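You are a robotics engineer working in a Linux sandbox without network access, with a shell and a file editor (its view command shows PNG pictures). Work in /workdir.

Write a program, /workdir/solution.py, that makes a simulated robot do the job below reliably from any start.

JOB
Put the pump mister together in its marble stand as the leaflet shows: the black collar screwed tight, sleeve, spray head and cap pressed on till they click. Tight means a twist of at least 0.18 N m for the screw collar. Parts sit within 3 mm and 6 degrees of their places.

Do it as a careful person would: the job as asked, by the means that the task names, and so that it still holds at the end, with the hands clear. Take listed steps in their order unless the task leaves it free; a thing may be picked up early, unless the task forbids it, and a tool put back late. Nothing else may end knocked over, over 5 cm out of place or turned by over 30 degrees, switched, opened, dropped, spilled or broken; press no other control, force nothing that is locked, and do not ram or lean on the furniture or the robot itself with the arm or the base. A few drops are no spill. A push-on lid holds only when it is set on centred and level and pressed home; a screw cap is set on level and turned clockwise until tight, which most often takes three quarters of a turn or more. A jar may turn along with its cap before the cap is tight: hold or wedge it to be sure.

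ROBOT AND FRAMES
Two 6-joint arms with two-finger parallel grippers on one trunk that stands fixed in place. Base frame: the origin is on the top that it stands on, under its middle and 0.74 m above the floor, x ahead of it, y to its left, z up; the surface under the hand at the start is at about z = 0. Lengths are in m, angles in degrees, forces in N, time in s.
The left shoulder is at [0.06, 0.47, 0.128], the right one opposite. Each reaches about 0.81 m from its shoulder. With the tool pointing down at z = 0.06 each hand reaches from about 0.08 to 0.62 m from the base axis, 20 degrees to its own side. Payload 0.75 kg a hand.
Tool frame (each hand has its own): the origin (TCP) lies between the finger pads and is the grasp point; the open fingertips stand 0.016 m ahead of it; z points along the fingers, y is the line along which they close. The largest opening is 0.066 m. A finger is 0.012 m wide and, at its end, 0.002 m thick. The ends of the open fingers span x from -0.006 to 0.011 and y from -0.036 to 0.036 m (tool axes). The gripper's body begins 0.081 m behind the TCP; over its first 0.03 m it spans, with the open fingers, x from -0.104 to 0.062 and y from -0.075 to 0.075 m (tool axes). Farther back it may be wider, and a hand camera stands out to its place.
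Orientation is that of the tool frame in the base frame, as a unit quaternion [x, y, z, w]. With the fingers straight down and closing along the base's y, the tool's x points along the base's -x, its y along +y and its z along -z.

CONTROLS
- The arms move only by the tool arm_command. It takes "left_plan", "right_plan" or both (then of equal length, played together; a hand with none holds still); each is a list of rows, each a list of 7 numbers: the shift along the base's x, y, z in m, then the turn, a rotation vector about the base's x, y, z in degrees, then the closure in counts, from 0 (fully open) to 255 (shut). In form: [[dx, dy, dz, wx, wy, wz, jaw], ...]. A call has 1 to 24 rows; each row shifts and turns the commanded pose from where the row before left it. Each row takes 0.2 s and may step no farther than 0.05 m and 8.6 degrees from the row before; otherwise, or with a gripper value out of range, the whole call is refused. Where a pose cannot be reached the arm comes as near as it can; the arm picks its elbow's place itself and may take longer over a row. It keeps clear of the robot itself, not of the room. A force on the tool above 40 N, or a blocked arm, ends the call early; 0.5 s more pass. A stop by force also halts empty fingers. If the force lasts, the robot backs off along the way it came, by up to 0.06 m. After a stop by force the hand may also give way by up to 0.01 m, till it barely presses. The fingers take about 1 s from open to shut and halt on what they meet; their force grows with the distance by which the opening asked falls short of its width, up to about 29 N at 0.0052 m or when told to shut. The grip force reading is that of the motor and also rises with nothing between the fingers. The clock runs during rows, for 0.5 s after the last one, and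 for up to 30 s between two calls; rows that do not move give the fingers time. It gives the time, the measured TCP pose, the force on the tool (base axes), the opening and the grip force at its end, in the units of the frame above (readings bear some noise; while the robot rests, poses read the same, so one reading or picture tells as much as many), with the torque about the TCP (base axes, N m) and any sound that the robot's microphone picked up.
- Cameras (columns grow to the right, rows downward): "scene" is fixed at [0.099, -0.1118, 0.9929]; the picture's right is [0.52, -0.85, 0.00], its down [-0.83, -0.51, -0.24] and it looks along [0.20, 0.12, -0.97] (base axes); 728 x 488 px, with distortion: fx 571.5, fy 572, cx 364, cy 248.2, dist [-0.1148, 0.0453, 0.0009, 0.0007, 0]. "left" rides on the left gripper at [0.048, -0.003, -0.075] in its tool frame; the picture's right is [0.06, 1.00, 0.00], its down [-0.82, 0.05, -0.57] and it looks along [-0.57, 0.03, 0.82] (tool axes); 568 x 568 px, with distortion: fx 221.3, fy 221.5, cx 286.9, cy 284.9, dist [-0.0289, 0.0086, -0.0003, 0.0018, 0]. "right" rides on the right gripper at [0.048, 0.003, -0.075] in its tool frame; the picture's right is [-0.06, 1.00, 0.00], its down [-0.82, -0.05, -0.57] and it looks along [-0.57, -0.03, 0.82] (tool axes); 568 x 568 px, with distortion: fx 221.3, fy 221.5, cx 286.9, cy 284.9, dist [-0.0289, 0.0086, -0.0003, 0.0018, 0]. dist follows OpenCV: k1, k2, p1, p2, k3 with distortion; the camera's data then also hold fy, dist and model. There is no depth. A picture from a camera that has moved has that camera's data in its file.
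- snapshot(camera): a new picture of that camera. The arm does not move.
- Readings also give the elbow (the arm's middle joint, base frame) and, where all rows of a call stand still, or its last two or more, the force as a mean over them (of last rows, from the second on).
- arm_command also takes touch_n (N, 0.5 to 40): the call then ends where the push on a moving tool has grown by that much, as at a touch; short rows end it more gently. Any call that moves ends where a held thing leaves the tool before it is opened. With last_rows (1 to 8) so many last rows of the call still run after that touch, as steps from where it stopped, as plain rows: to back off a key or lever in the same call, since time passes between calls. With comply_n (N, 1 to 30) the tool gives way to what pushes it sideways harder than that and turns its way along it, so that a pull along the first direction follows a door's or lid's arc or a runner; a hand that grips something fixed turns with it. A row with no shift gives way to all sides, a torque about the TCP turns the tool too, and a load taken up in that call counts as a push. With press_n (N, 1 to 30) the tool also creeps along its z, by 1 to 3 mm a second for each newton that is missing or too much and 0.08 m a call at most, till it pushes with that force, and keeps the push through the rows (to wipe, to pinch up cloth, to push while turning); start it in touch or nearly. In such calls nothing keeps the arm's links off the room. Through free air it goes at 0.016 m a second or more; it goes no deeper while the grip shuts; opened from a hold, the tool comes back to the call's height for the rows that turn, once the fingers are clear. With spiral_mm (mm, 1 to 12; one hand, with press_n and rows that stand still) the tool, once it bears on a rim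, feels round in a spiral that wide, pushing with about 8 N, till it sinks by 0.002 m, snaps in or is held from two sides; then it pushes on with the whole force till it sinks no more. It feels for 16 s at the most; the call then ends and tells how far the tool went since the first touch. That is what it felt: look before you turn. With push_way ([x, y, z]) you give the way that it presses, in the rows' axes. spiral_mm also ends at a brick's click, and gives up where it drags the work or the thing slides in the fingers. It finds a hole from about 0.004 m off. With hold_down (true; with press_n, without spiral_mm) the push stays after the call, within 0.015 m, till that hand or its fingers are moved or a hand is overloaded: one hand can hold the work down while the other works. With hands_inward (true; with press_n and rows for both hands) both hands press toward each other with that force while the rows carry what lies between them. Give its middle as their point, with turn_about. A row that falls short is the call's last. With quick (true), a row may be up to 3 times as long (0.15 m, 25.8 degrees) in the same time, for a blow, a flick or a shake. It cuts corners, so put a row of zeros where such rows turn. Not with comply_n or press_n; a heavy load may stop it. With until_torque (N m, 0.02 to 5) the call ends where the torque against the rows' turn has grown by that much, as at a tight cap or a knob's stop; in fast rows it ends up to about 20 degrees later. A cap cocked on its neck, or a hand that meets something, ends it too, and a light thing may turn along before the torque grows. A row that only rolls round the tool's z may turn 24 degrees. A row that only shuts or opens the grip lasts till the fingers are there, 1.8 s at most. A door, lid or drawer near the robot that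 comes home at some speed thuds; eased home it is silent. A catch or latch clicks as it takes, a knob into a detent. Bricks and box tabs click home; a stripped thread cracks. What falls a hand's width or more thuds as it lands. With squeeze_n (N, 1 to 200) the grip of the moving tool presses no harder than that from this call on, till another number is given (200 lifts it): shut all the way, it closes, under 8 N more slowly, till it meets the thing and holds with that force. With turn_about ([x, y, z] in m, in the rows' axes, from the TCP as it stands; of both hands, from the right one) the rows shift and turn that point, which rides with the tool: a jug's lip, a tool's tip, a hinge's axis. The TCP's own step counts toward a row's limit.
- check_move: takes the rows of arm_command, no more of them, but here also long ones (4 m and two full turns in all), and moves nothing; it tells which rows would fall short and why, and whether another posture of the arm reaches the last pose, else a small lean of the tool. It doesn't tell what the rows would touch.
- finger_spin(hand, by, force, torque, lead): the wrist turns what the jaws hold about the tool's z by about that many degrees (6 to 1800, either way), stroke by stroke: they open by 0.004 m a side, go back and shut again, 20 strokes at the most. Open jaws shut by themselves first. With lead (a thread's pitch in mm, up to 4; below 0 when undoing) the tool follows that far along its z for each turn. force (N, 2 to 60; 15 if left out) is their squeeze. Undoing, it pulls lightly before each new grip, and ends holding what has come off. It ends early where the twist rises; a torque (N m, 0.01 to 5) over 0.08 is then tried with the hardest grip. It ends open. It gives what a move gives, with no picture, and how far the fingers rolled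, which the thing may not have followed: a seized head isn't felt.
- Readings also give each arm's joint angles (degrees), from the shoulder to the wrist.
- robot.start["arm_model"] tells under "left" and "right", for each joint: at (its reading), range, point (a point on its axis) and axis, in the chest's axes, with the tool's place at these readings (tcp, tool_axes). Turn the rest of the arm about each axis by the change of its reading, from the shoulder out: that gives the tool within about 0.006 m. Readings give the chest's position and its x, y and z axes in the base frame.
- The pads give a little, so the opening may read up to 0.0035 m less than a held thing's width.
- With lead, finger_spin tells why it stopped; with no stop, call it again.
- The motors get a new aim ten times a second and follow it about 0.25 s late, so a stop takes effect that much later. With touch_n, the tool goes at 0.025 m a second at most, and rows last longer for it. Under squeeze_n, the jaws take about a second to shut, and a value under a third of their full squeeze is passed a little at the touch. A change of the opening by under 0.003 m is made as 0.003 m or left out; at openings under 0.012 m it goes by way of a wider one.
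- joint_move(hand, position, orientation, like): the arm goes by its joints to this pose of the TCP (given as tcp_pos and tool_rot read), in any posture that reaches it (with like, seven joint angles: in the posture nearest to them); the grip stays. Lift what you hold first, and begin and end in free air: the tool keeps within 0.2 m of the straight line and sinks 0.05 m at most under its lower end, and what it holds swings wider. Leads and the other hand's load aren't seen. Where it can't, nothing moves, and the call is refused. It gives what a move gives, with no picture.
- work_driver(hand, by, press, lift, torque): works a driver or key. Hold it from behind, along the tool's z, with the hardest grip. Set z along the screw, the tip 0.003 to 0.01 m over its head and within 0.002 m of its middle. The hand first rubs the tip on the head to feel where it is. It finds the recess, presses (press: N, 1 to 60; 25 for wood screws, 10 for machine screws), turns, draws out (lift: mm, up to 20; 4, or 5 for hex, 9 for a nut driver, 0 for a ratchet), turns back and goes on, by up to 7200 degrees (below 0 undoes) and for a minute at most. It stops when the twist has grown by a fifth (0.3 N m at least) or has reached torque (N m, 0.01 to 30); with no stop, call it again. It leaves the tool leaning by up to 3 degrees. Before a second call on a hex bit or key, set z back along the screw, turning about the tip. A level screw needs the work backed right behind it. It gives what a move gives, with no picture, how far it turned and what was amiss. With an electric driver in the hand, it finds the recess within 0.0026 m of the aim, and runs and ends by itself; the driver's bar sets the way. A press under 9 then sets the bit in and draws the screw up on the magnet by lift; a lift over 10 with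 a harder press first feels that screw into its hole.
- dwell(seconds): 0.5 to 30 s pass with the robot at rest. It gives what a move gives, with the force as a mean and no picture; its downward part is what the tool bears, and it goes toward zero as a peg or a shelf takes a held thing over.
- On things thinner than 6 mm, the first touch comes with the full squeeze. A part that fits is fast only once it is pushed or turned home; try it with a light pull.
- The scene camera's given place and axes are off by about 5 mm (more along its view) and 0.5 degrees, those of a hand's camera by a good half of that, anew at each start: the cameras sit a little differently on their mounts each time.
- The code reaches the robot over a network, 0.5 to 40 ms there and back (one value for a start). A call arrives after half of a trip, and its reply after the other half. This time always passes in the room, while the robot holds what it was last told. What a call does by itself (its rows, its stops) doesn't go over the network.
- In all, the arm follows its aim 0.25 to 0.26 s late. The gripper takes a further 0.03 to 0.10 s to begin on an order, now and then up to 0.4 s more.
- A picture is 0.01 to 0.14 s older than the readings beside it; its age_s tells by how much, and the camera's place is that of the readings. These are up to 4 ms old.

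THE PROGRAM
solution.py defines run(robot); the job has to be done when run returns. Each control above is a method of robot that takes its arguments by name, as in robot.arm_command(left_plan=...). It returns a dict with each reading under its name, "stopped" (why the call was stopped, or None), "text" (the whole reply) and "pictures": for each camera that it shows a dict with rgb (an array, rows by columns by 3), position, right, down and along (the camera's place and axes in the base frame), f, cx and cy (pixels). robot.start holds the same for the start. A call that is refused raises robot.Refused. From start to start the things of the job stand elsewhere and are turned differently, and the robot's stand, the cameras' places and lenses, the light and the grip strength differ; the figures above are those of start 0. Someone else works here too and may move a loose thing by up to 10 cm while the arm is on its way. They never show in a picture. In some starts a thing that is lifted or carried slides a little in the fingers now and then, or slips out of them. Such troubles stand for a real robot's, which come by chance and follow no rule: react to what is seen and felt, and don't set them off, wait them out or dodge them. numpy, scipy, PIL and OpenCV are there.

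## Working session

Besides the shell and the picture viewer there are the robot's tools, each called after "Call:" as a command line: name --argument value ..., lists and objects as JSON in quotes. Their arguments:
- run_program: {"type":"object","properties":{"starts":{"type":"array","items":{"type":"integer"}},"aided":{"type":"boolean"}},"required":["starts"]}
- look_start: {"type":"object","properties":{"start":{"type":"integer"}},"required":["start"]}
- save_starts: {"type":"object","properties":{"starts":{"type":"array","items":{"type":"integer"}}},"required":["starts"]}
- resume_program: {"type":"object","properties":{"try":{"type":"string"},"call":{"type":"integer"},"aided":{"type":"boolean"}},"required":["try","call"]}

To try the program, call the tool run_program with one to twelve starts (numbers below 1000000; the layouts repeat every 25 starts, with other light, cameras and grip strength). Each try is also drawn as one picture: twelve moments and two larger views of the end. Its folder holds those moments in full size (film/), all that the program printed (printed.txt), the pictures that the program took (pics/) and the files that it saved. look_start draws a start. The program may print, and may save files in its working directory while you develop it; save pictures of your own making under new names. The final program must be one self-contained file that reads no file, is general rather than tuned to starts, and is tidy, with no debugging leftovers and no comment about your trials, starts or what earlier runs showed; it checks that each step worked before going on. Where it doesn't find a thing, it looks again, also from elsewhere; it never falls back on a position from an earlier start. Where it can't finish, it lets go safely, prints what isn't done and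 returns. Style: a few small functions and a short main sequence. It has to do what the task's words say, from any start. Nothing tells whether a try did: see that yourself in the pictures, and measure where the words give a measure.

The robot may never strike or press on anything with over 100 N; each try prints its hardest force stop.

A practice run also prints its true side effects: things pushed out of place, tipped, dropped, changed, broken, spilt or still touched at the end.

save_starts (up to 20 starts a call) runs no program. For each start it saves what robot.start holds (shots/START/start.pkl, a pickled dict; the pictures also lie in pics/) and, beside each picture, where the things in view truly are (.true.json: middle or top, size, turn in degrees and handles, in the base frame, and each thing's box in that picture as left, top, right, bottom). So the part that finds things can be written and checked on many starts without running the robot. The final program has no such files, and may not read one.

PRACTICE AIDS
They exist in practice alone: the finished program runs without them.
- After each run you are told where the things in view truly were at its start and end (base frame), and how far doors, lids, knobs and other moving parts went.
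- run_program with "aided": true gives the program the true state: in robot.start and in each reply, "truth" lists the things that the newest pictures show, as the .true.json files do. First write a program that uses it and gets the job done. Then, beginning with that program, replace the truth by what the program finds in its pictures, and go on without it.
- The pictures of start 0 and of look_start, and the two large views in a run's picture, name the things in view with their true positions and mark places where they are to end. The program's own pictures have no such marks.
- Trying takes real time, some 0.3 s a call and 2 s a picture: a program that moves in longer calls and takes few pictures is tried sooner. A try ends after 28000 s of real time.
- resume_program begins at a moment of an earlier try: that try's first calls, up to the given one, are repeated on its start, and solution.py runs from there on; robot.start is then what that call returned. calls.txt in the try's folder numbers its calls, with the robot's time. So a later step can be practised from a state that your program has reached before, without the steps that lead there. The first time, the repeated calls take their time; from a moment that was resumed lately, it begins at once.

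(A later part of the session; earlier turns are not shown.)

View /workdir/v/a.png

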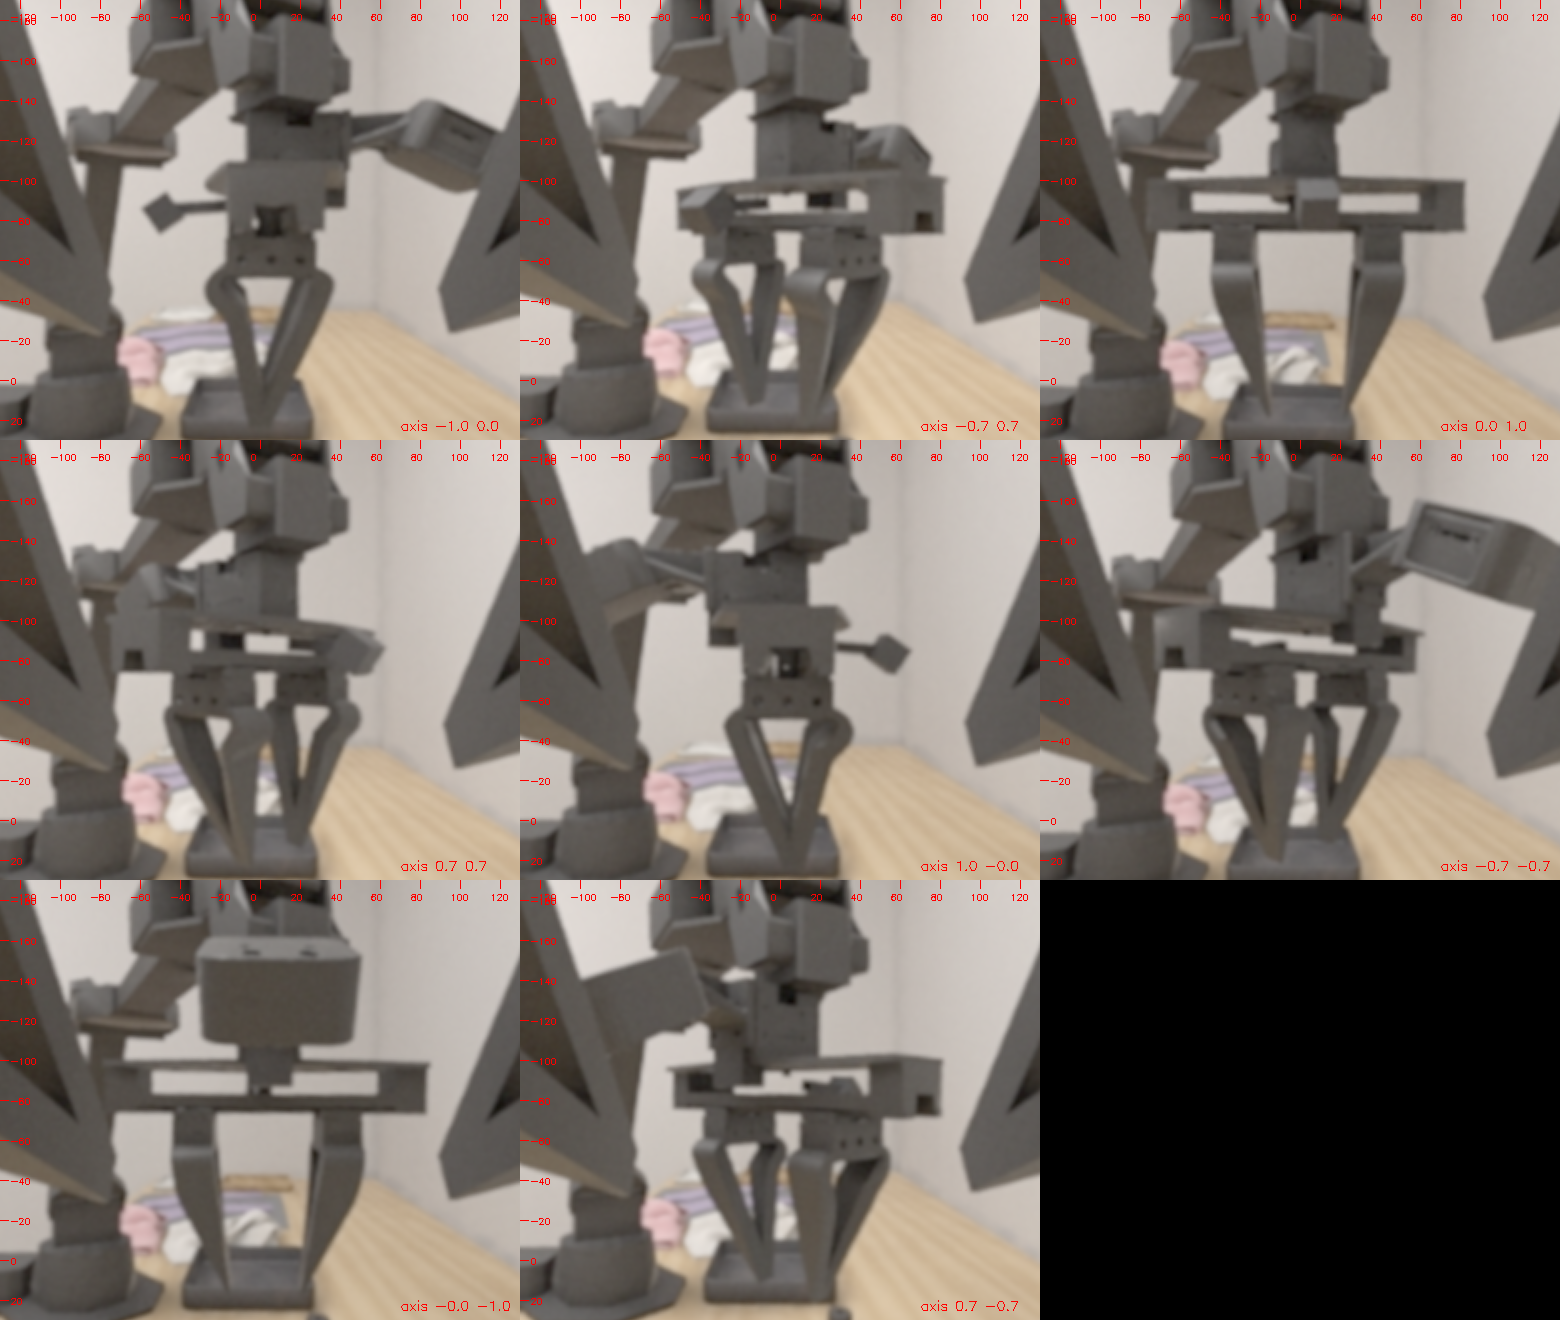

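```bash
cd /workdir && wc -l src/*.py && cat src/a_base.py src/b_arm.py
```

```text
   80 src/a_base.py
  190 src/b_arm.py
  108 src/c_view.py
  245 src/d_cell.py
   68 src/e_shape.py
  317 src/f_parts.py
  189 src/g_plan.py
  246 src/h_work.py
 1443 total
"""Puts the pump mister together in its marble stand.

The arms' readings are several degrees off, so the program first calibrates both arms
and all cameras against the work board. Each part is then found by its colour, measured
by its edges, picked up, measured again in the hand, set in its place and checked.
Lengths are in metres and angles in radians unless a name says otherwise.
"""
from dataclasses import dataclass

import cv2
import numpy as np
from numpy.linalg import inv, norm
from scipy.ndimage import gaussian_filter, gaussian_filter1d
from scipy.spatial import KDTree
from scipy.spatial.transform import Rotation

MM = 0.001
DEG = np.pi / 180
X, Y, Z = np.eye(3)


class Trouble(Exception):
    """A step did not work; the text says why."""


# ---------------------------------------------------------------- poses (4 x 4)

def pose(rotation, position=(0, 0, 0)):
    result = np.zeros(np.broadcast_shapes(np.shape(rotation)[:-2], np.shape(position)[:-1]) + (4, 4))
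    result[..., :3, :3], result[..., :3, 3], result[..., 3, 3] = rotation, position, 1
    return result


def shift(position):
    return pose(np.eye(3), position)


def turn(axis, angle):
    """Rotation about an axis through the origin; an array of angles gives a stack."""
    angle = np.asarray(angle, float)
    vectors = angle.reshape(-1, 1) * axis
    return pose(Rotation.from_rotvec(vectors).as_matrix().reshape(angle.shape + (3, 3)))


def nudge(twist):
    """Pose for a small shift and rotation vector."""
    return pose(Rotation.from_rotvec(twist[3:]).as_matrix(), twist[:3])


def difference(goal, start):
    """Shift and rotation vector, in base axes, that lead from one pose to another."""
    rotation = Rotation.from_matrix(goal[:3, :3] @ start[:3, :3].T)
    return np.r_[goal[:3, 3] - start[:3, 3], rotation.as_rotvec()]


def adjoint(frame):
    """Turns a twist in the frame's own axes into a twist about the base origin."""
    rotation, result = frame[:3, :3], np.zeros((6, 6))
    result[:3, :3] = result[3:, 3:] = rotation
    result[:3, 3:] = np.cross(frame[:3, 3], rotation.T).T
    return result


def carry(frame, points):
    """Points given in a frame, or in each of a stack of frames, as seen from outside it."""
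    origin = frame[:3, 3] if frame.ndim == 2 else frame[:, None, :3, 3]
    return points @ np.swapaxes(frame[..., :3, :3], -1, -2) + origin


def unit(vectors):
    return vectors / (norm(vectors, axis=-1, keepdims=True) + 1e-12)


def heading(vector):
    return np.arctan2(vector[1], vector[0])


def leaning(position, azimuth, tilt, roll=0.0):
    """Tool pose that points down, leans toward an azimuth and is rolled about itself."""
    return shift(position) @ turn(Z, azimuth) @ turn(Y, np.pi - tilt) @ turn(Z, roll)


# ---------------------------------------------------------------- arms

JOINT_LOW = np.array([-150, -70, 24, -110, 14, -168]) * DEG
JOINT_HIGH = np.array([150, 66, 165, 110, 120, 168]) * DEG
JOINT_FRICTION = np.array([0.1, 0.64, 0.48, 0.15, 0.16, 0.17]) * DEG
JOINT_SAG = np.array([0, -2.0, -1.3, -3.5, -3.5, 0]) * DEG   # per metre of lever
MAX_GAP = 0.066
TOUCH = 8.0         # upward force, N, beyond what the joints' friction feigns


def jaw_for(gap):
    return round(float(np.interp(gap, (0, 0.0099, 0.05, MAX_GAP), (255, 220, 60, 0))))


class Arm:
    """One arm: its kinematics, its calibration and its friction-aware motion."""

    def __init__(self, robot, side):
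        self.robot, self.side = robot, side
        model = robot.start["arm_model"][side]
        shoulder, elbow, wrist = np.array(model["point"])[[1, 3, 5]]
        upper = elbow - shoulder
        self.shoulder = shoulder + robot.start["chest position"]
        self.links = norm(upper), norm(wrist - elbow), norm(model["tcp"] - wrist)
        self.crank = np.arccos(upper[2] / norm(upper)) - model["at"][1] * DEG
        self.error = np.zeros(18)           # joint zeros, base place, camera mount
        self.jaw = self.slip = 0
        self.load = self.hold = None        # the part in the hand and its pose in the tool frame
        self.clicked = False
        self.read(robot.start)
        self.mount = inv(self.chain(self.q)[0]) @ camera_pose(robot.start["pictures"][side])
        self.command = self.q + self.sag(self.q)    # best estimate of the motors' aim

    def chain(self, q):
        """Nominal tool pose and the joints' twists for these joint angles."""
        upper, fore, hand = self.links
        crank = upper * np.array([np.sin(self.crank), 0, np.cos(self.crank)])
        frame, twists = shift(self.shoulder), []
        for axis, angle, link in zip((Z, Y, Y, Z, Y, Z), q,
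                                     (0 * Z, crank, fore * Z, 0 * Z, 0 * Z, hand * Z)):
            twists.append(adjoint(frame)[:, 3:] @ axis)
            frame = frame @ turn(axis, angle) @ shift(link)
        return frame, np.array(twists).T

    def unchain(self, tool):
        """Joint angles for nominal tool poses; out of reach, the arm comes out straight."""
        upper, fore, hand = self.links
        x, y, z = np.moveaxis(tool[..., :3, 3] - hand * tool[..., :3, 2] - self.shoulder, -1, 0)
        span, slope = np.sqrt(x * x + y * y + z * z), np.arctan2(np.hypot(x, y), z)
        rise = np.arccos(np.clip((upper ** 2 + span ** 2 - fore ** 2) / (2 * upper * span), -1, 1))
        fall = np.arccos(np.clip((fore ** 2 + span ** 2 - upper ** 2) / (2 * fore * span), -1, 1))
        waist, lift = np.arctan2(y, x), slope - rise - self.crank
        m = turn(Y, -slope - fall) @ turn(Z, -waist) @ tool
        return np.stack([waist, lift, slope + fall - lift, np.arctan2(m[..., 1, 2], m[..., 0, 2]),
                         np.arccos(np.clip(m[..., 2, 2], -1, 1)),
                         np.arctan2(m[..., 2, 1], -m[..., 2, 0])], -1)

    def base(self):
        return shift(self.shoulder) @ nudge(self.error[6:12]) @ shift(-self.shoulder)

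    def tool(self, q=None):
        """True tool pose, now or at the given joint readings."""
        return self.base() @ self.chain((self.q if q is None else q) + self.error[:6])[0]

    def joints(self, tool):
        """Joint readings at which the tool truly has this pose."""
        return self.unchain(inv(self.base()) @ tool) - self.error[:6]

    def slack(self, tools):
        """How far the joints stay inside their working range; negative if out of reach."""
        q = self.joints(tools)
        return np.minimum(q - JOINT_LOW, JOINT_HIGH - q).min(-1)

    def jacobian(self, q, point=None):
        tool, twists = self.chain(q)
        return adjoint(shift(-(tool[:3, 3] if point is None else point))) @ twists

    def sag(self, q):
        """Extra command that the hand's weight calls for."""
        middle = carry(self.chain(q)[0], np.array([-0.02, 0, -0.1]))
        return -JOINT_SAG * self.jacobian(q, middle)[2]

    def read(self, reply):
        self.reply = reply
        rotation = Rotation.from_quat(reply[self.side + "_tool_rot"]).as_matrix()
        self.q = self.unchain(pose(rotation, reply[self.side + "_tcp_pos"]))
        self.gap = reply[self.side + "_finger_gap"]
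        self.push, self.twist = reply[self.side + "_ft_force"][2], reply[self.side + "_ft_torque"][2]
        self.clicked |= "snap" in reply.get("heard", "")
        if self.load:
            self.load.pose = self.tool() @ self.hold

    def rows(self, command, pace):
        """Rows that take the commanded pose along a straight line to a new command."""
        start, end = self.chain(self.command)[0], self.chain(command)[0]
        line = end[:3, 3] - start[:3, 3]
        swing = np.abs(command - self.command).sum()
        count = int(max(norm(line) / pace, swing / (pace / 0.045 * 14 * DEG))) + 1
        while True:
            path = [self.chain(q)[0] for q in np.linspace(self.command, command, count + 1)]
            turns = [difference(b, a)[3:] / DEG for a, b in zip(path, path[1:])]
            if max(map(norm, turns)) < 8.4:
                self.command = command
                return [[*line / count, *w, self.jaw] for w in turns]
            count += 1

    def play(self, rows, **options):
        """Play rows; returns False if a stop that the options ask for ends them early."""
        for first in range(0, len(rows), 24):
            plan = np.array(rows[first:first + 24], float).tolist()
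            self.read(self.robot.arm_command(**{self.side + "_plan": plan}, **options))
            stop = self.reply["stopped"]
            if stop:
                self.command = self.q + self.sag(self.q)
            if self.load and self.gap < 0.4 * self.load.width:
                lost, self.load = self.load, None
                raise Trouble(f"the {lost.name} slipped out of the fingers")
            if stop and not options:
                raise Trouble(f"the {self.side} arm was {stop}")
            if stop:
                return False
        return True

    def rest(self, count=1):
        return [[0, 0, 0, 0, 0, 0, self.jaw]] * count

    def lead(self, q, start):
        """The command that brings the joints from one reading to another."""
        return q + self.sag(q) + JOINT_FRICTION * np.clip((q - start) / (0.04 * DEG), -1, 1)

    def learn(self, before):
        """Update the estimate of the command from where the joints came to rest in free air."""
        free = self.q + self.sag(self.q)
        possible = np.clip(self.command, free - 1.3 * JOINT_FRICTION, free + 1.3 * JOINT_FRICTION)
        moved = np.abs(self.q - before) > 0.15 * DEG
        self.command = possible + 0.6 * moved * (self.lead(self.q, before) - possible)
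        self.slip = self.command[0] - self.q[0]

    def move(self, *tools, pace=0.045, settle=2):
        """Move through true tool poses in free air."""
        rows, q = [], self.q
        for tool in tools:
            before, q = q, self.joints(tool)
            rows += self.rows(self.lead(q, before), pace)
        self.play(rows + self.rest(settle))
        self.learn(before)

    def step_down(self, tool, point, drop):
        """One step down that steers a point of the hand over its place at this tool pose."""
        miss = difference(tool @ shift(point), self.tool() @ shift(point))
        miss = np.r_[0.7 * np.clip(miss[:2], -3 * MM, 3 * MM), -drop, 0.4 * miss[3:]]
        step = np.linalg.solve(self.jacobian(self.q, carry(self.chain(self.q)[0], point)), miss)
        if abs(step[0]) > 0.015 * DEG:      # take up the play of the waist's friction
            step[0] += np.sign(step[0]) * max(JOINT_FRICTION[0] - np.sign(step[0]) * self.slip, 0)
        before = self.q[0]
        self.play(self.rows(self.command + step, 0.004) + self.rest())
        self.slip = np.clip(self.slip + step[0] - self.q[0] + before, -JOINT_FRICTION[0], JOINT_FRICTION[0])

    def sink(self, tool, point, height, stride=10 * MM, drag=0):
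        """Come down step by step to a height over a tool pose; returns False at a touch."""
        for _ in range(50):
            level = carry(self.tool(), point)[2]
            way = level - carry(tool, point)[2] - height
            if way < 0.6 * MM:
                return True
            drop = np.clip(0.5 * way, min(way, 2 * MM), stride)
            self.step_down(tool, point, drop)
            if self.push > TOUCH + drag and level - carry(self.tool(), point)[2] < drop / 2:
                break
        return False

    def relax(self):
        """End a push: the stop at the first change of force sets the aim back to the tool."""
        rise = np.linalg.solve(self.jacobian(self.q), np.r_[8 * MM * Z, 0, 0, 0])
        self.play(self.rows(self.command + rise, 2 * MM), touch_n=1)

    def rise(self, height):
        """Go straight up."""
        start = self.tool()
        self.move(*(shift(Z * h) @ start for h in np.linspace(0, height, 6)[1:]), pace=0.012)

    def roll(self, angle, **options):
        return self.play(self.rows(self.command + np.r_[0, 0, 0, 0, 0, angle], 0.045), **options)

    def grip(self, gap):
        """Open or shut the fingers to this gap and wait for them."""
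        self.jaw = jaw_for(gap)
        self.play(self.rest(3))
```

```bash
cd /workdir && cat src/g_plan.py
```

```text
# ---------------------------------------------------------------- keeping clear

def distance_to_things(cell, points, skip=None):
    return np.min([thing.shape.distance(carry(inv(thing.pose), points))
                   for thing in cell.obstacles(skip)], 0)


def clearance(cell, points, skip=None):
    """Roughly how far points are from the table, the leaflet, the trunk and all things."""
    x, y, z = np.moveaxis(carry(inv(cell.fixture("board")), points), -1, 0)
    board = np.maximum.reduce([np.abs(x) - BOARD_SIZE[0] / 2, np.abs(y) - BOARD_SIZE[1] / 2,
                               z - BOARD_SIZE[2]])
    leaflet = 0.8 * (BOARD_SIZE[0] / 2 + 0.015 - x) + 0.57 * z
    trunk = norm(points[..., :2], axis=-1) - 0.058
    return np.minimum.reduce([z, board, leaflet, trunk, distance_to_things(cell, points, skip)])


def gripper_points(gap):
    """Points on a gripper in its tool frame, and how much room each would like."""
    points = []
    for z in (16.5, 10, 2, -8, -18, -28, -38, -50, -65):
        low, high, inner, outer = (np.interp(-z, (-16.5, 18.5, 36, 65), column) for column in
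                                   ((-2.5, -14.5, -21, -21), (9, 15, 20, 25), (0, 3, 5, 7), (2, 17, 38, 36)))
        points += [(x, side * (y + gap / MM / 2), z) for x in np.linspace(low, high, 3)
                   for y in (inner, outer) for side in (-1, 1)]
    points += [(x, y, -81) for x in np.linspace(-104, 62, 14) for y in np.linspace(-75, 75, 12)]
    points += [(x, y, -111) for x in (-104, 62) for y in np.linspace(-75, 75, 11)]
    points += [(x, y, -68) for x in (45, 60) for y in (-15, 0, 15)]
    points = np.r_[np.array(points) * MM, *(section(z, 0.045, count=10)[0] for z in (-0.14, -0.17, -0.2))]
    return points, np.interp(points[:, 2], (-0.06, 0.01), (15 * MM, 3 * MM))


def room(cell, arm, points, skip):
    """How far points of a hand are from everything else, the parked other hand included."""
    other = carry(viewpoint(cell.other(arm), *PARKED), gripper_points(MAX_GAP)[0])
    apart = KDTree(other).query(points, distance_upper_bound=0.1)[0] - 20 * MM
    if cell.pump in cell.obstacles(skip):       # its stem is thin enough to pass between the points
        apart = np.minimum(apart, norm(points - carry(cell.pump.pose, Z * 94 * MM), axis=-1) - 12 * MM)
    return np.minimum(clearance(cell, points, skip), apart)


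def raised(tools, height):
    return shift(Z * height) @ tools


def aloft(arm, tool, height):
    """The tool brought up to a height, leaning outward as far as the arm's reach demands."""
    position = np.r_[tool[:2, 3], max(tool[2, 3], height)]
    axis = unit(np.cross(position - arm.shoulder, Z))
    tools = shift(position) @ turn(axis, np.arange(0, 50, 5) * DEG) @ pose(tool[:3, :3])
    return tools[np.argmax(np.minimum(arm.slack(tools), 0))]


def way_through(arm, corners, step):
    """Tool poses along a path of joint angles, so many degrees apart."""
    return np.array([arm.tool(q) for a, b in zip(corners, corners[1:])
                     for q in np.linspace(a, b, int(np.abs(b - a) @ (1, 1, 1, 0.4, 0.4, 0.3) / DEG / step + 1.95))[1:]]
                    or [arm.tool(corners[-1])])


def swept(arm, tools):
    """Points of the hand and its load at these tool poses, and where the load might swing to."""
    points = gripper_points(arm.gap)[0]
    if not arm.load:
        return carry(tools, points)
    shape = arm.load.shape
    hanging = np.concatenate([section(-share * arm.load.hang, 1.3 * shape.radius, count=8)[0] for share in (0.5, 1)])
    return np.concatenate([carry(tools, points), carry(tools @ arm.hold, shape.points[::4]),
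                           tools[:, None, :3, 3] + hanging], 1)


def travel(cell, arm, goal):
    """Move from free air to free air, as high over the things as it takes to stay well clear."""
    ends = swept(arm, np.array([arm.tool(), goal]))
    room_at_ends, best = room(cell, arm, ends, arm.load), (-np.inf, None)
    room_at_ends -= 0.2 * np.abs(room_at_ends)
    for height in np.arange(0.14, 0.33, 0.03):
        corners = [arm.q, *(arm.joints(aloft(arm, tool, height)) for tool in (arm.tool(), goal)),
                   arm.joints(goal)]
        path = swept(arm, way_through(arm, corners, 3))
        wanted = (room_at_ends + 0.3 * norm((path[:, None] - ends)[..., :2], axis=-1)).min(1)
        spare = (room(cell, arm, path, arm.load) - np.minimum(wanted, 0.028)).min()
        if spare > best[0] + 1 * MM:
            best = spare, corners
        if spare > -1 * MM:
            break
    arm.move(*way_through(arm, best[1], 9))


def park(cell, arm):
    travel(cell, arm, viewpoint(arm, *PARKED))


# ---------------------------------------------------------------- choosing grasps

PITCHES = np.array([0, 10, 20, 30, 37, 45, 53, 60, 75, 90, 105, 120, 127, 135, 143, 150, 180])
PITCHES = np.r_[PITCHES, -PITCHES[1:-1]] * DEG
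LOOK_HEIGHT = 0.05      # the last look at a part is taken from this far over the grasp
STEEPEST = {"": np.pi, "snap": 40 * DEG, "screw": 0}    # pitch with which a part can be fastened


def hold_at(part, pitch):
    """The part's pose in the tool frame, with the tool at this angle to its axis."""
    height = part.grip * MM if abs(pitch) < 100 * DEG else part.shape.height - part.grip * MM
    pad = np.array([0 if part.fastening == "screw" and pitch == 0 else 3, 0, 16.5 - part.bite]) * MM
    return shift(pad) @ turn(Y, pitch - np.pi) @ shift(-Z * height)


def depth(cell, part, at):
    """How deep a part at this pose sits in the work or in the holder."""
    sockets = place_of(cell, part), cell.holder.pose
    return part.entry * MM * any(each is not None and norm((at - each)[:2, 3]) < 0.01 for each in sockets)


def headroom(cell, part, at):
    """How far a part at this pose has to be lifted to be free."""
    return depth(cell, part, at) + 0.015 if depth(cell, part, at) else 0.05


def best_tool(cell, arm, part, at, hold):
    """Cost and pose of the best tool pose that holds the part so when it is at this pose."""
    count = 4 if part.shape.square else 36
    tools = at @ turn(Z, np.arange(count) * 2 * np.pi / count) @ inv(hold)
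    tools = tools[(tools[:, 2, 2] < -0.45) & (np.abs(tools[:, 2, 1]) < 0.32)]
    above = raised(tools, headroom(cell, part, at))
    slack = np.minimum(arm.slack(tools), arm.slack(above)) if len(tools) else np.zeros(0)
    tools, slack = tools[slack > 2 * DEG], slack[slack > 2 * DEG]
    if not len(tools):
        return np.inf, None
    points, wanted = gripper_points(part.width + 12 * MM)
    free = (room(cell, arm, carry(tools, points), part) / wanted).min(-1)
    twist = np.abs(arm.joints(tools)[:, [3, 5]]) @ (0.3, 0.1)
    eyes = (raised(tools, LOOK_HEIGHT) @ arm.mount)[:, :3, 3]
    hidden = blocked(cell, np.tile(carry(at, part.shape.middle), (len(eyes), 1)), eyes, part)
    cost = (2 * (hidden & (depth(cell, part, at) == 0)) + 2 * ramp(free, 1.2, 0) ** 2 + ramp(slack, 15 * DEG, 0) ** 2 + twist
            + 1.5 * (1 + tools[:, 2, 2]) + 3 * np.abs(tools[:, 2, 1]))
    cost[free < 0.15] = np.inf
    return cost.min(), tools[cost.argmin()]


def grasp_costs(cell, part, at, final=False):
    """The cost of each arm and pitch for the part at this pose."""
    costs = np.full((2, len(PITCHES)), np.inf)
    for k, arm in enumerate(cell.arms):
        for n, pitch in enumerate(PITCHES):
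            if not final or abs(pitch) <= STEEPEST[part.fastening]:
                costs[k, n] = best_tool(cell, arm, part, at, hold_at(part, pitch))[0]
    return costs


def free_spots(cell, part):
    """Two free spots on the board: one handy for both hands and one for the right hand."""
    spots = np.mgrid[-0.115:0.1:0.02, -0.2:0.2:0.02, 0:1].T.reshape(-1, 3) + Z * BOARD_SIZE
    spots = carry(cell.fixture("board"), spots)
    spots = spots[distance_to_things(cell, spots + Z * 5 * MM, part) > part.shape.radius + 0.03]
    strain = np.array([np.abs(norm(spots - arm.shoulder, axis=1) - 0.4) for arm in cell.arms])
    return spots[[strain.max(0).argmin(), strain[1].argmin()]]


def stopovers(cell, part):
    """Poses in which the part can be put down to be taken up anew."""
    shape, poses = part.shape, []
    for spot in free_spots(cell, part):
        poses += [shape.resting(spot, yaw, 2) for yaw in np.arange(0, 360, 45) * DEG]
        if part is not cell.pump:
            poses += [shape.resting(spot, yaw, 0) for yaw in np.arange(3 if shape.square else 1) * 30 * DEG]
    poses = [at for at in poses if distance_to_things(cell, carry(at, shape.points), part).min() > 8 * MM]
    return poses + [cell.holder.pose] * (part is cell.pump and cell.holder.pose is not None)


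def plan_transfer(cell, part, goal):
    """The first leg of the best way to the goal: arm, hold and where the leg ends."""
    poses = [part.pose, goal]
    costs = [grasp_costs(cell, part, part.pose), grasp_costs(cell, part, goal, True)]
    if (costs[0] + costs[1]).min() > 4:
        poses += stopovers(cell, part)
        costs += [grasp_costs(cell, part, at) for at in poses[2:]]
    costs = np.array(costs).reshape(len(poses), -1)
    legs = (costs[:, None] + costs).min(-1) + 2
    remaining = np.where(np.arange(len(poses)) == 1, 0, np.inf)
    for _ in range(3):
        remaining = np.minimum(remaining, (legs + remaining).min(1))
    target = 1 + (legs[0] + remaining)[1:].argmin()
    if np.isinf(legs[0, target] + remaining[target]):
        raise Trouble(f"neither hand can take up the {part.name} where it is")
    arm, pitch = divmod((costs[0] + costs[target]).argmin(), len(PITCHES))
    return cell.arms[arm], hold_at(part, PITCHES[pitch]), poses[target]
```

```bash
cd /workdir && cat src/h_work.py
```

```text
# ---------------------------------------------------------------- handling

def look_again(cell, part, view):
    """Make sure from close by that a part is still where it was found, and the same way up."""
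    middle = shift(Z * part.shape.height / 2)
    flipped = part.pose @ middle @ turn(X, np.pi) @ inv(middle)
    share = fit(cell, [part], [view], (6, 4, 2, 2), RESTING)[0]
    measured, part.pose = part.pose, flipped
    if abs(flipped[2, 2]) > 0.7 and fit(cell, [part], [view], (6, 4, 2, 2), RESTING)[0] > max(share + 0.1, 0.6):
        raise Trouble(f"the {part.name} is the other way up")
    part.pose = measured
    if share < 0.45:
        raise Trouble(f"the {part.name} is no longer where it was")


def grasp(cell, arm, part, hold):
    """Close the fingers on a part so that they hold it in this way."""
    part.pose = best_tool(cell, arm, part, part.pose, hold)[1] @ hold
    arm.grip(part.width + 16 * MM)
    travel(cell, arm, raised(part.pose @ inv(hold), LOOK_HEIGHT))
    view = cell.look(arm)
    if not blocked(cell, carry(part.pose, np.array([Z * part.grip * MM])), view.eye, part)[0] or depth(cell, part, part.pose):
        look_again(cell, part, view)
    tool = part.pose @ inv(hold)
    arm.move(raised(tool, 0.025), pace=0.01)
    if not arm.sink(tool, 0 * Z, 1 * MM) and arm.tool()[2, 3] > tool[2, 3] + 3 * MM:
        raise Trouble(f"the fingers met something on their way to the {part.name}")
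    arm.grip(0)
    if abs(arm.gap - part.width + 1.5 * MM) > 4 * MM:
        raise Trouble(f"the fingers did not close on the {part.name}")
    hold = inv(arm.tool()) @ part.pose
    arm.load, arm.hold = part, shift(-Y * carry(hold, Z * part.grip * MM)) @ hold
    arm.clicked = part.fast = False


def bring(cell, arm, at, height):
    """Carry the held part to a height over a pose, arriving from above."""
    tool = at @ inv(arm.hold)
    travel(cell, arm, raised(tool, height + 16 * MM))
    arm.move(raised(tool, height + 5 * MM), pace=0.01)
    arm.sink(tool, arm.hold[:3, 3], height)


def measure_hold(cell, arm, view):
    """Measure how a part sits in the hand: as grasped, slid down, or swung round the pads.

    Returns whether the view showed it.
    """
    part, best = arm.load, (0.28, None)
    pad, held = arm.tool() @ shift(Z * (16.5 - part.bite) * MM), part.pose
    away = Z * np.sign(part.shape.height / 2 - carry(inv(held), pad[:3, 3])[2])
    sways = np.array([0, -1, 1]) * part.sway
    for slides, swings, play, handicap in (((0,), sways, (1, 1, 0.9, 0.2, part.sway, 0.5), 0),
                                           ((3, 6, 10), sways, (1, 1, 0.9, 0.2, part.sway, 0.5), 0.07),
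                                           ((0, 12), range(-120, 121, 12), (4, 1, 4, 0.5, 6, 1), 0.2)):
        poses = [pad @ turn(Y, swing * DEG) @ inv(pad) @ held @ shift(away * slide * MM)
                 for slide in slides for swing in swings]
        share, _, at = choose_pose(cell, part, [view], poses, np.array(play), pad)
        if share - handicap > best[0]:
            best = share, at
        if best[0] > 0.65 - handicap:
            break
    part.pose = held if best[1] is None else best[1]
    arm.hold = inv(arm.tool()) @ part.pose
    if part.pose[:3, 2] @ held[:3, 2] < np.cos(12 * DEG):
        raise Trouble(f"the {part.name} has swung round in the hand")
    return best[1] is not None


def lower(arm, at):
    """Lower the held part toward a pose till it bears on something."""
    if arm.sink(at @ inv(arm.hold), arm.hold[:3, 3], -12 * MM, 3.5 * MM, arm.load.drag):
        raise Trouble(f"the {arm.load.name} met nothing where it should have come to rest")


def release(cell, arm):
    """Let go of a part that stands by itself, and rise clear of it and of what it stands on."""
    arm.relax()
    part, arm.load = arm.load, None
    arm.grip(part.width + 18 * MM)
    below = [part] + (cell.work() if depth(cell, part, part.pose) else [])
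    top = max(carry(thing.pose, thing.shape.points)[:, 2].max() for thing in below)
    arm.rise(max(top - arm.tool()[2, 3], 0) + 0.034)


def hover(cell, arm, at):
    """Bring the held part over a pose, so high that it is free however it hangs."""
    drop = (at @ inv(arm.hold))[2, 3] - carry(at, arm.load.shape.points)[:, 2].min()
    bring(cell, arm, at, depth(cell, arm.load, at) + max(arm.load.hang - drop, 12 * MM))


def set_down(cell, arm, at):
    """Lower the held part to a pose, or onto whatever it meets on the way, and let go."""
    part = arm.load
    for height, stride in ((10, 10), (-20, 3.5)):
        arm.sink(at @ inv(arm.hold), arm.hold[:3, 3], height * MM, stride * MM)
    release(cell, arm)
    part.pose = settled(cell, part, shift(np.r_[part.pose[:2, 3], at[2, 3]]) @ pose(at[:3, :3]))


def put_away(cell, arm):
    """Get rid of the held part: leave it in its place if it is in, else put it down."""
    part = arm.load
    if over_seat(cell, part) < part.inside:
        return release(cell, arm)
    arm.relax()
    arm.rise(part.entry * MM + 0.01 if over_seat(cell, part) < part.entry else 0.02)
    ways = [best_tool(cell, arm, part, at, arm.hold) for at in stopovers(cell, part)]
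    tool = min(ways, key=lambda way: way[0])[1]
    if tool is None:        # it cannot rest in the way it is held, so it has to tip over
        tool = leaning(free_spots(cell, part)[0], 0, 0)
        tool[2, 3] += max(tool[2, 3] - carry(tool @ arm.hold, part.shape.points)[:, 2].min(), 0.02)
    hover(cell, arm, tool @ arm.hold)
    set_down(cell, arm, tool @ arm.hold)


def clear_hands(cell):
    """Put down whatever is held, open both hands and take them out of the way."""
    for arm in sorted(cell.arms, key=lambda arm: not arm.load):
        for _ in range(3):
            try:
                if arm.load:
                    put_away(cell, arm)
                elif arm.tool()[2, 3] < 0.18:
                    arm.grip(arm.gap + 12 * MM)
                    arm.rise(0.04)
                arm.jaw = jaw_for(MAX_GAP)
                park(cell, arm)
                break
            except (Trouble, cell.robot.Refused) as trouble:
                print(f"Letting go, because {trouble}.")
                arm.load = None


# ---------------------------------------------------------------- assembling

def look_at_work(cell, arm):
    """A view from a hand; the work is taken to be exactly where that hand sees it."""
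    view = cell.look(arm)
    if not match_work(cell, [view], (8, 6, 4, 3, 2), SHIFTED):
        raise Trouble("the stand is no longer where it was")
    return view


def feel_in(cell, arm, aim, width):
    """Lower the held part into its place, feeling round for the fit where it catches."""
    part = arm.load
    for _ in range(3):
        lower(arm, aim)
        if over_seat(cell, part) < part.inside or arm.clicked:
            return True
        if arm.play(arm.rest(3), spiral_mm=width, press_n=8, push_way=[0, 0, -1]):
            break
        aim = shift((part.pose - aim)[:3, 3] * (1, 1, 0)) @ aim
    return over_seat(cell, part) < part.inside or arm.clicked


def press_home(arm):
    """Push the held part straight down; returns whether it clicked."""
    start = arm.tool()
    for _ in range(16):
        if arm.clicked or arm.push > 33 or arm.tool()[2, 3] < start[2, 3] - 10 * MM:
            break
        arm.step_down(start, arm.hold[:3, 3], 3 * MM)
    return arm.clicked


def insert(cell, arm, spin):
    """Put the held part, turned so, into its place; lift it off and aim anew if that fails."""
    part = arm.load
    for width in (3, 5, 7):
        bring(cell, arm, place_of(cell, part) @ spin, (part.entry + 9) * MM)
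        if not measure_hold(cell, arm, look_at_work(cell, arm)):
            raise Trouble(f"the {part.name} does not sit in the hand as it should")
        if feel_in(cell, arm, place_of(cell, part) @ spin, width):
            if part.fastening != "snap" or press_home(arm):
                return
        arm.relax()
        arm.rise((part.entry + 15 - min(over_seat(cell, part), part.entry)) * MM)
    raise Trouble(f"the {part.name} does not go into its place")


def screw_tight(arm):
    """Turn the held part clockwise, stroke by stroke, till the wrist reads a firm twist."""
    for _ in range(14):
        if arm.q[5] > 120 * DEG:
            arm.grip(arm.load.width + 12 * MM)
            arm.roll(-160 * DEG - arm.q[5])
            arm.grip(0)
        if not arm.roll(min(160 * DEG - arm.q[5], 170 * DEG), until_torque=0.15):
            arm.roll(7 * DEG)
        if arm.twist > 0.29:
            return
    raise Trouble(f"the {arm.load.name} does not get tight")


def advance(cell, part):
    """Take a part one move further: to a place for a better grasp, or into the mister."""
    if part.pose is None:
        raise Trouble(f"the {part.name} is not to be seen")
    goal = place_of(cell, part)
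    arm, hold, target = plan_transfer(cell, part, goal)
    park(cell, cell.other(arm))
    grasp(cell, arm, part, hold)
    if over_seat(cell, part) > part.inside or (part.fastening == "snap" and not press_home(arm)):
        arm.rise(headroom(cell, part, part.pose))
        at = best_tool(cell, arm, part, target, hold)[1] @ hold
        if target is not goal:
            hover(cell, arm, at)
            measure_hold(cell, arm, cell.look(arm))
            return set_down(cell, arm, at)
        insert(cell, arm, inv(goal) @ at)
    if part.fastening == "screw":
        screw_tight(arm)
    part.fast = True
    release(cell, arm)
    if not check_seat(cell, part, [look_at_work(cell, arm)]):
        raise Trouble(f"the {part.name} is not seen on its seat")


def assemble(cell):
    """Work through the parts in order; after any mishap, clear the hands and look again."""
    for _ in range(40):
        if not cell.todo() or (cell.tours > 7 and not cell.known):
            break
        try:
            if not cell.known:
                if cell.tours:
                    clear_hands(cell)
                find_parts(cell)
            else:
                advance(cell, cell.todo()[0])
        except (Trouble, cell.robot.Refused) as trouble:
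            print(f"Looking again, because {trouble}.")
            cell.known = False


def run(robot):
    cell = Cell(robot)
    try:
        assemble(cell)
    finally:
        clear_hands(cell)
        print("Not done:", ", ".join(part.name for part in cell.todo()) or "nothing")
```

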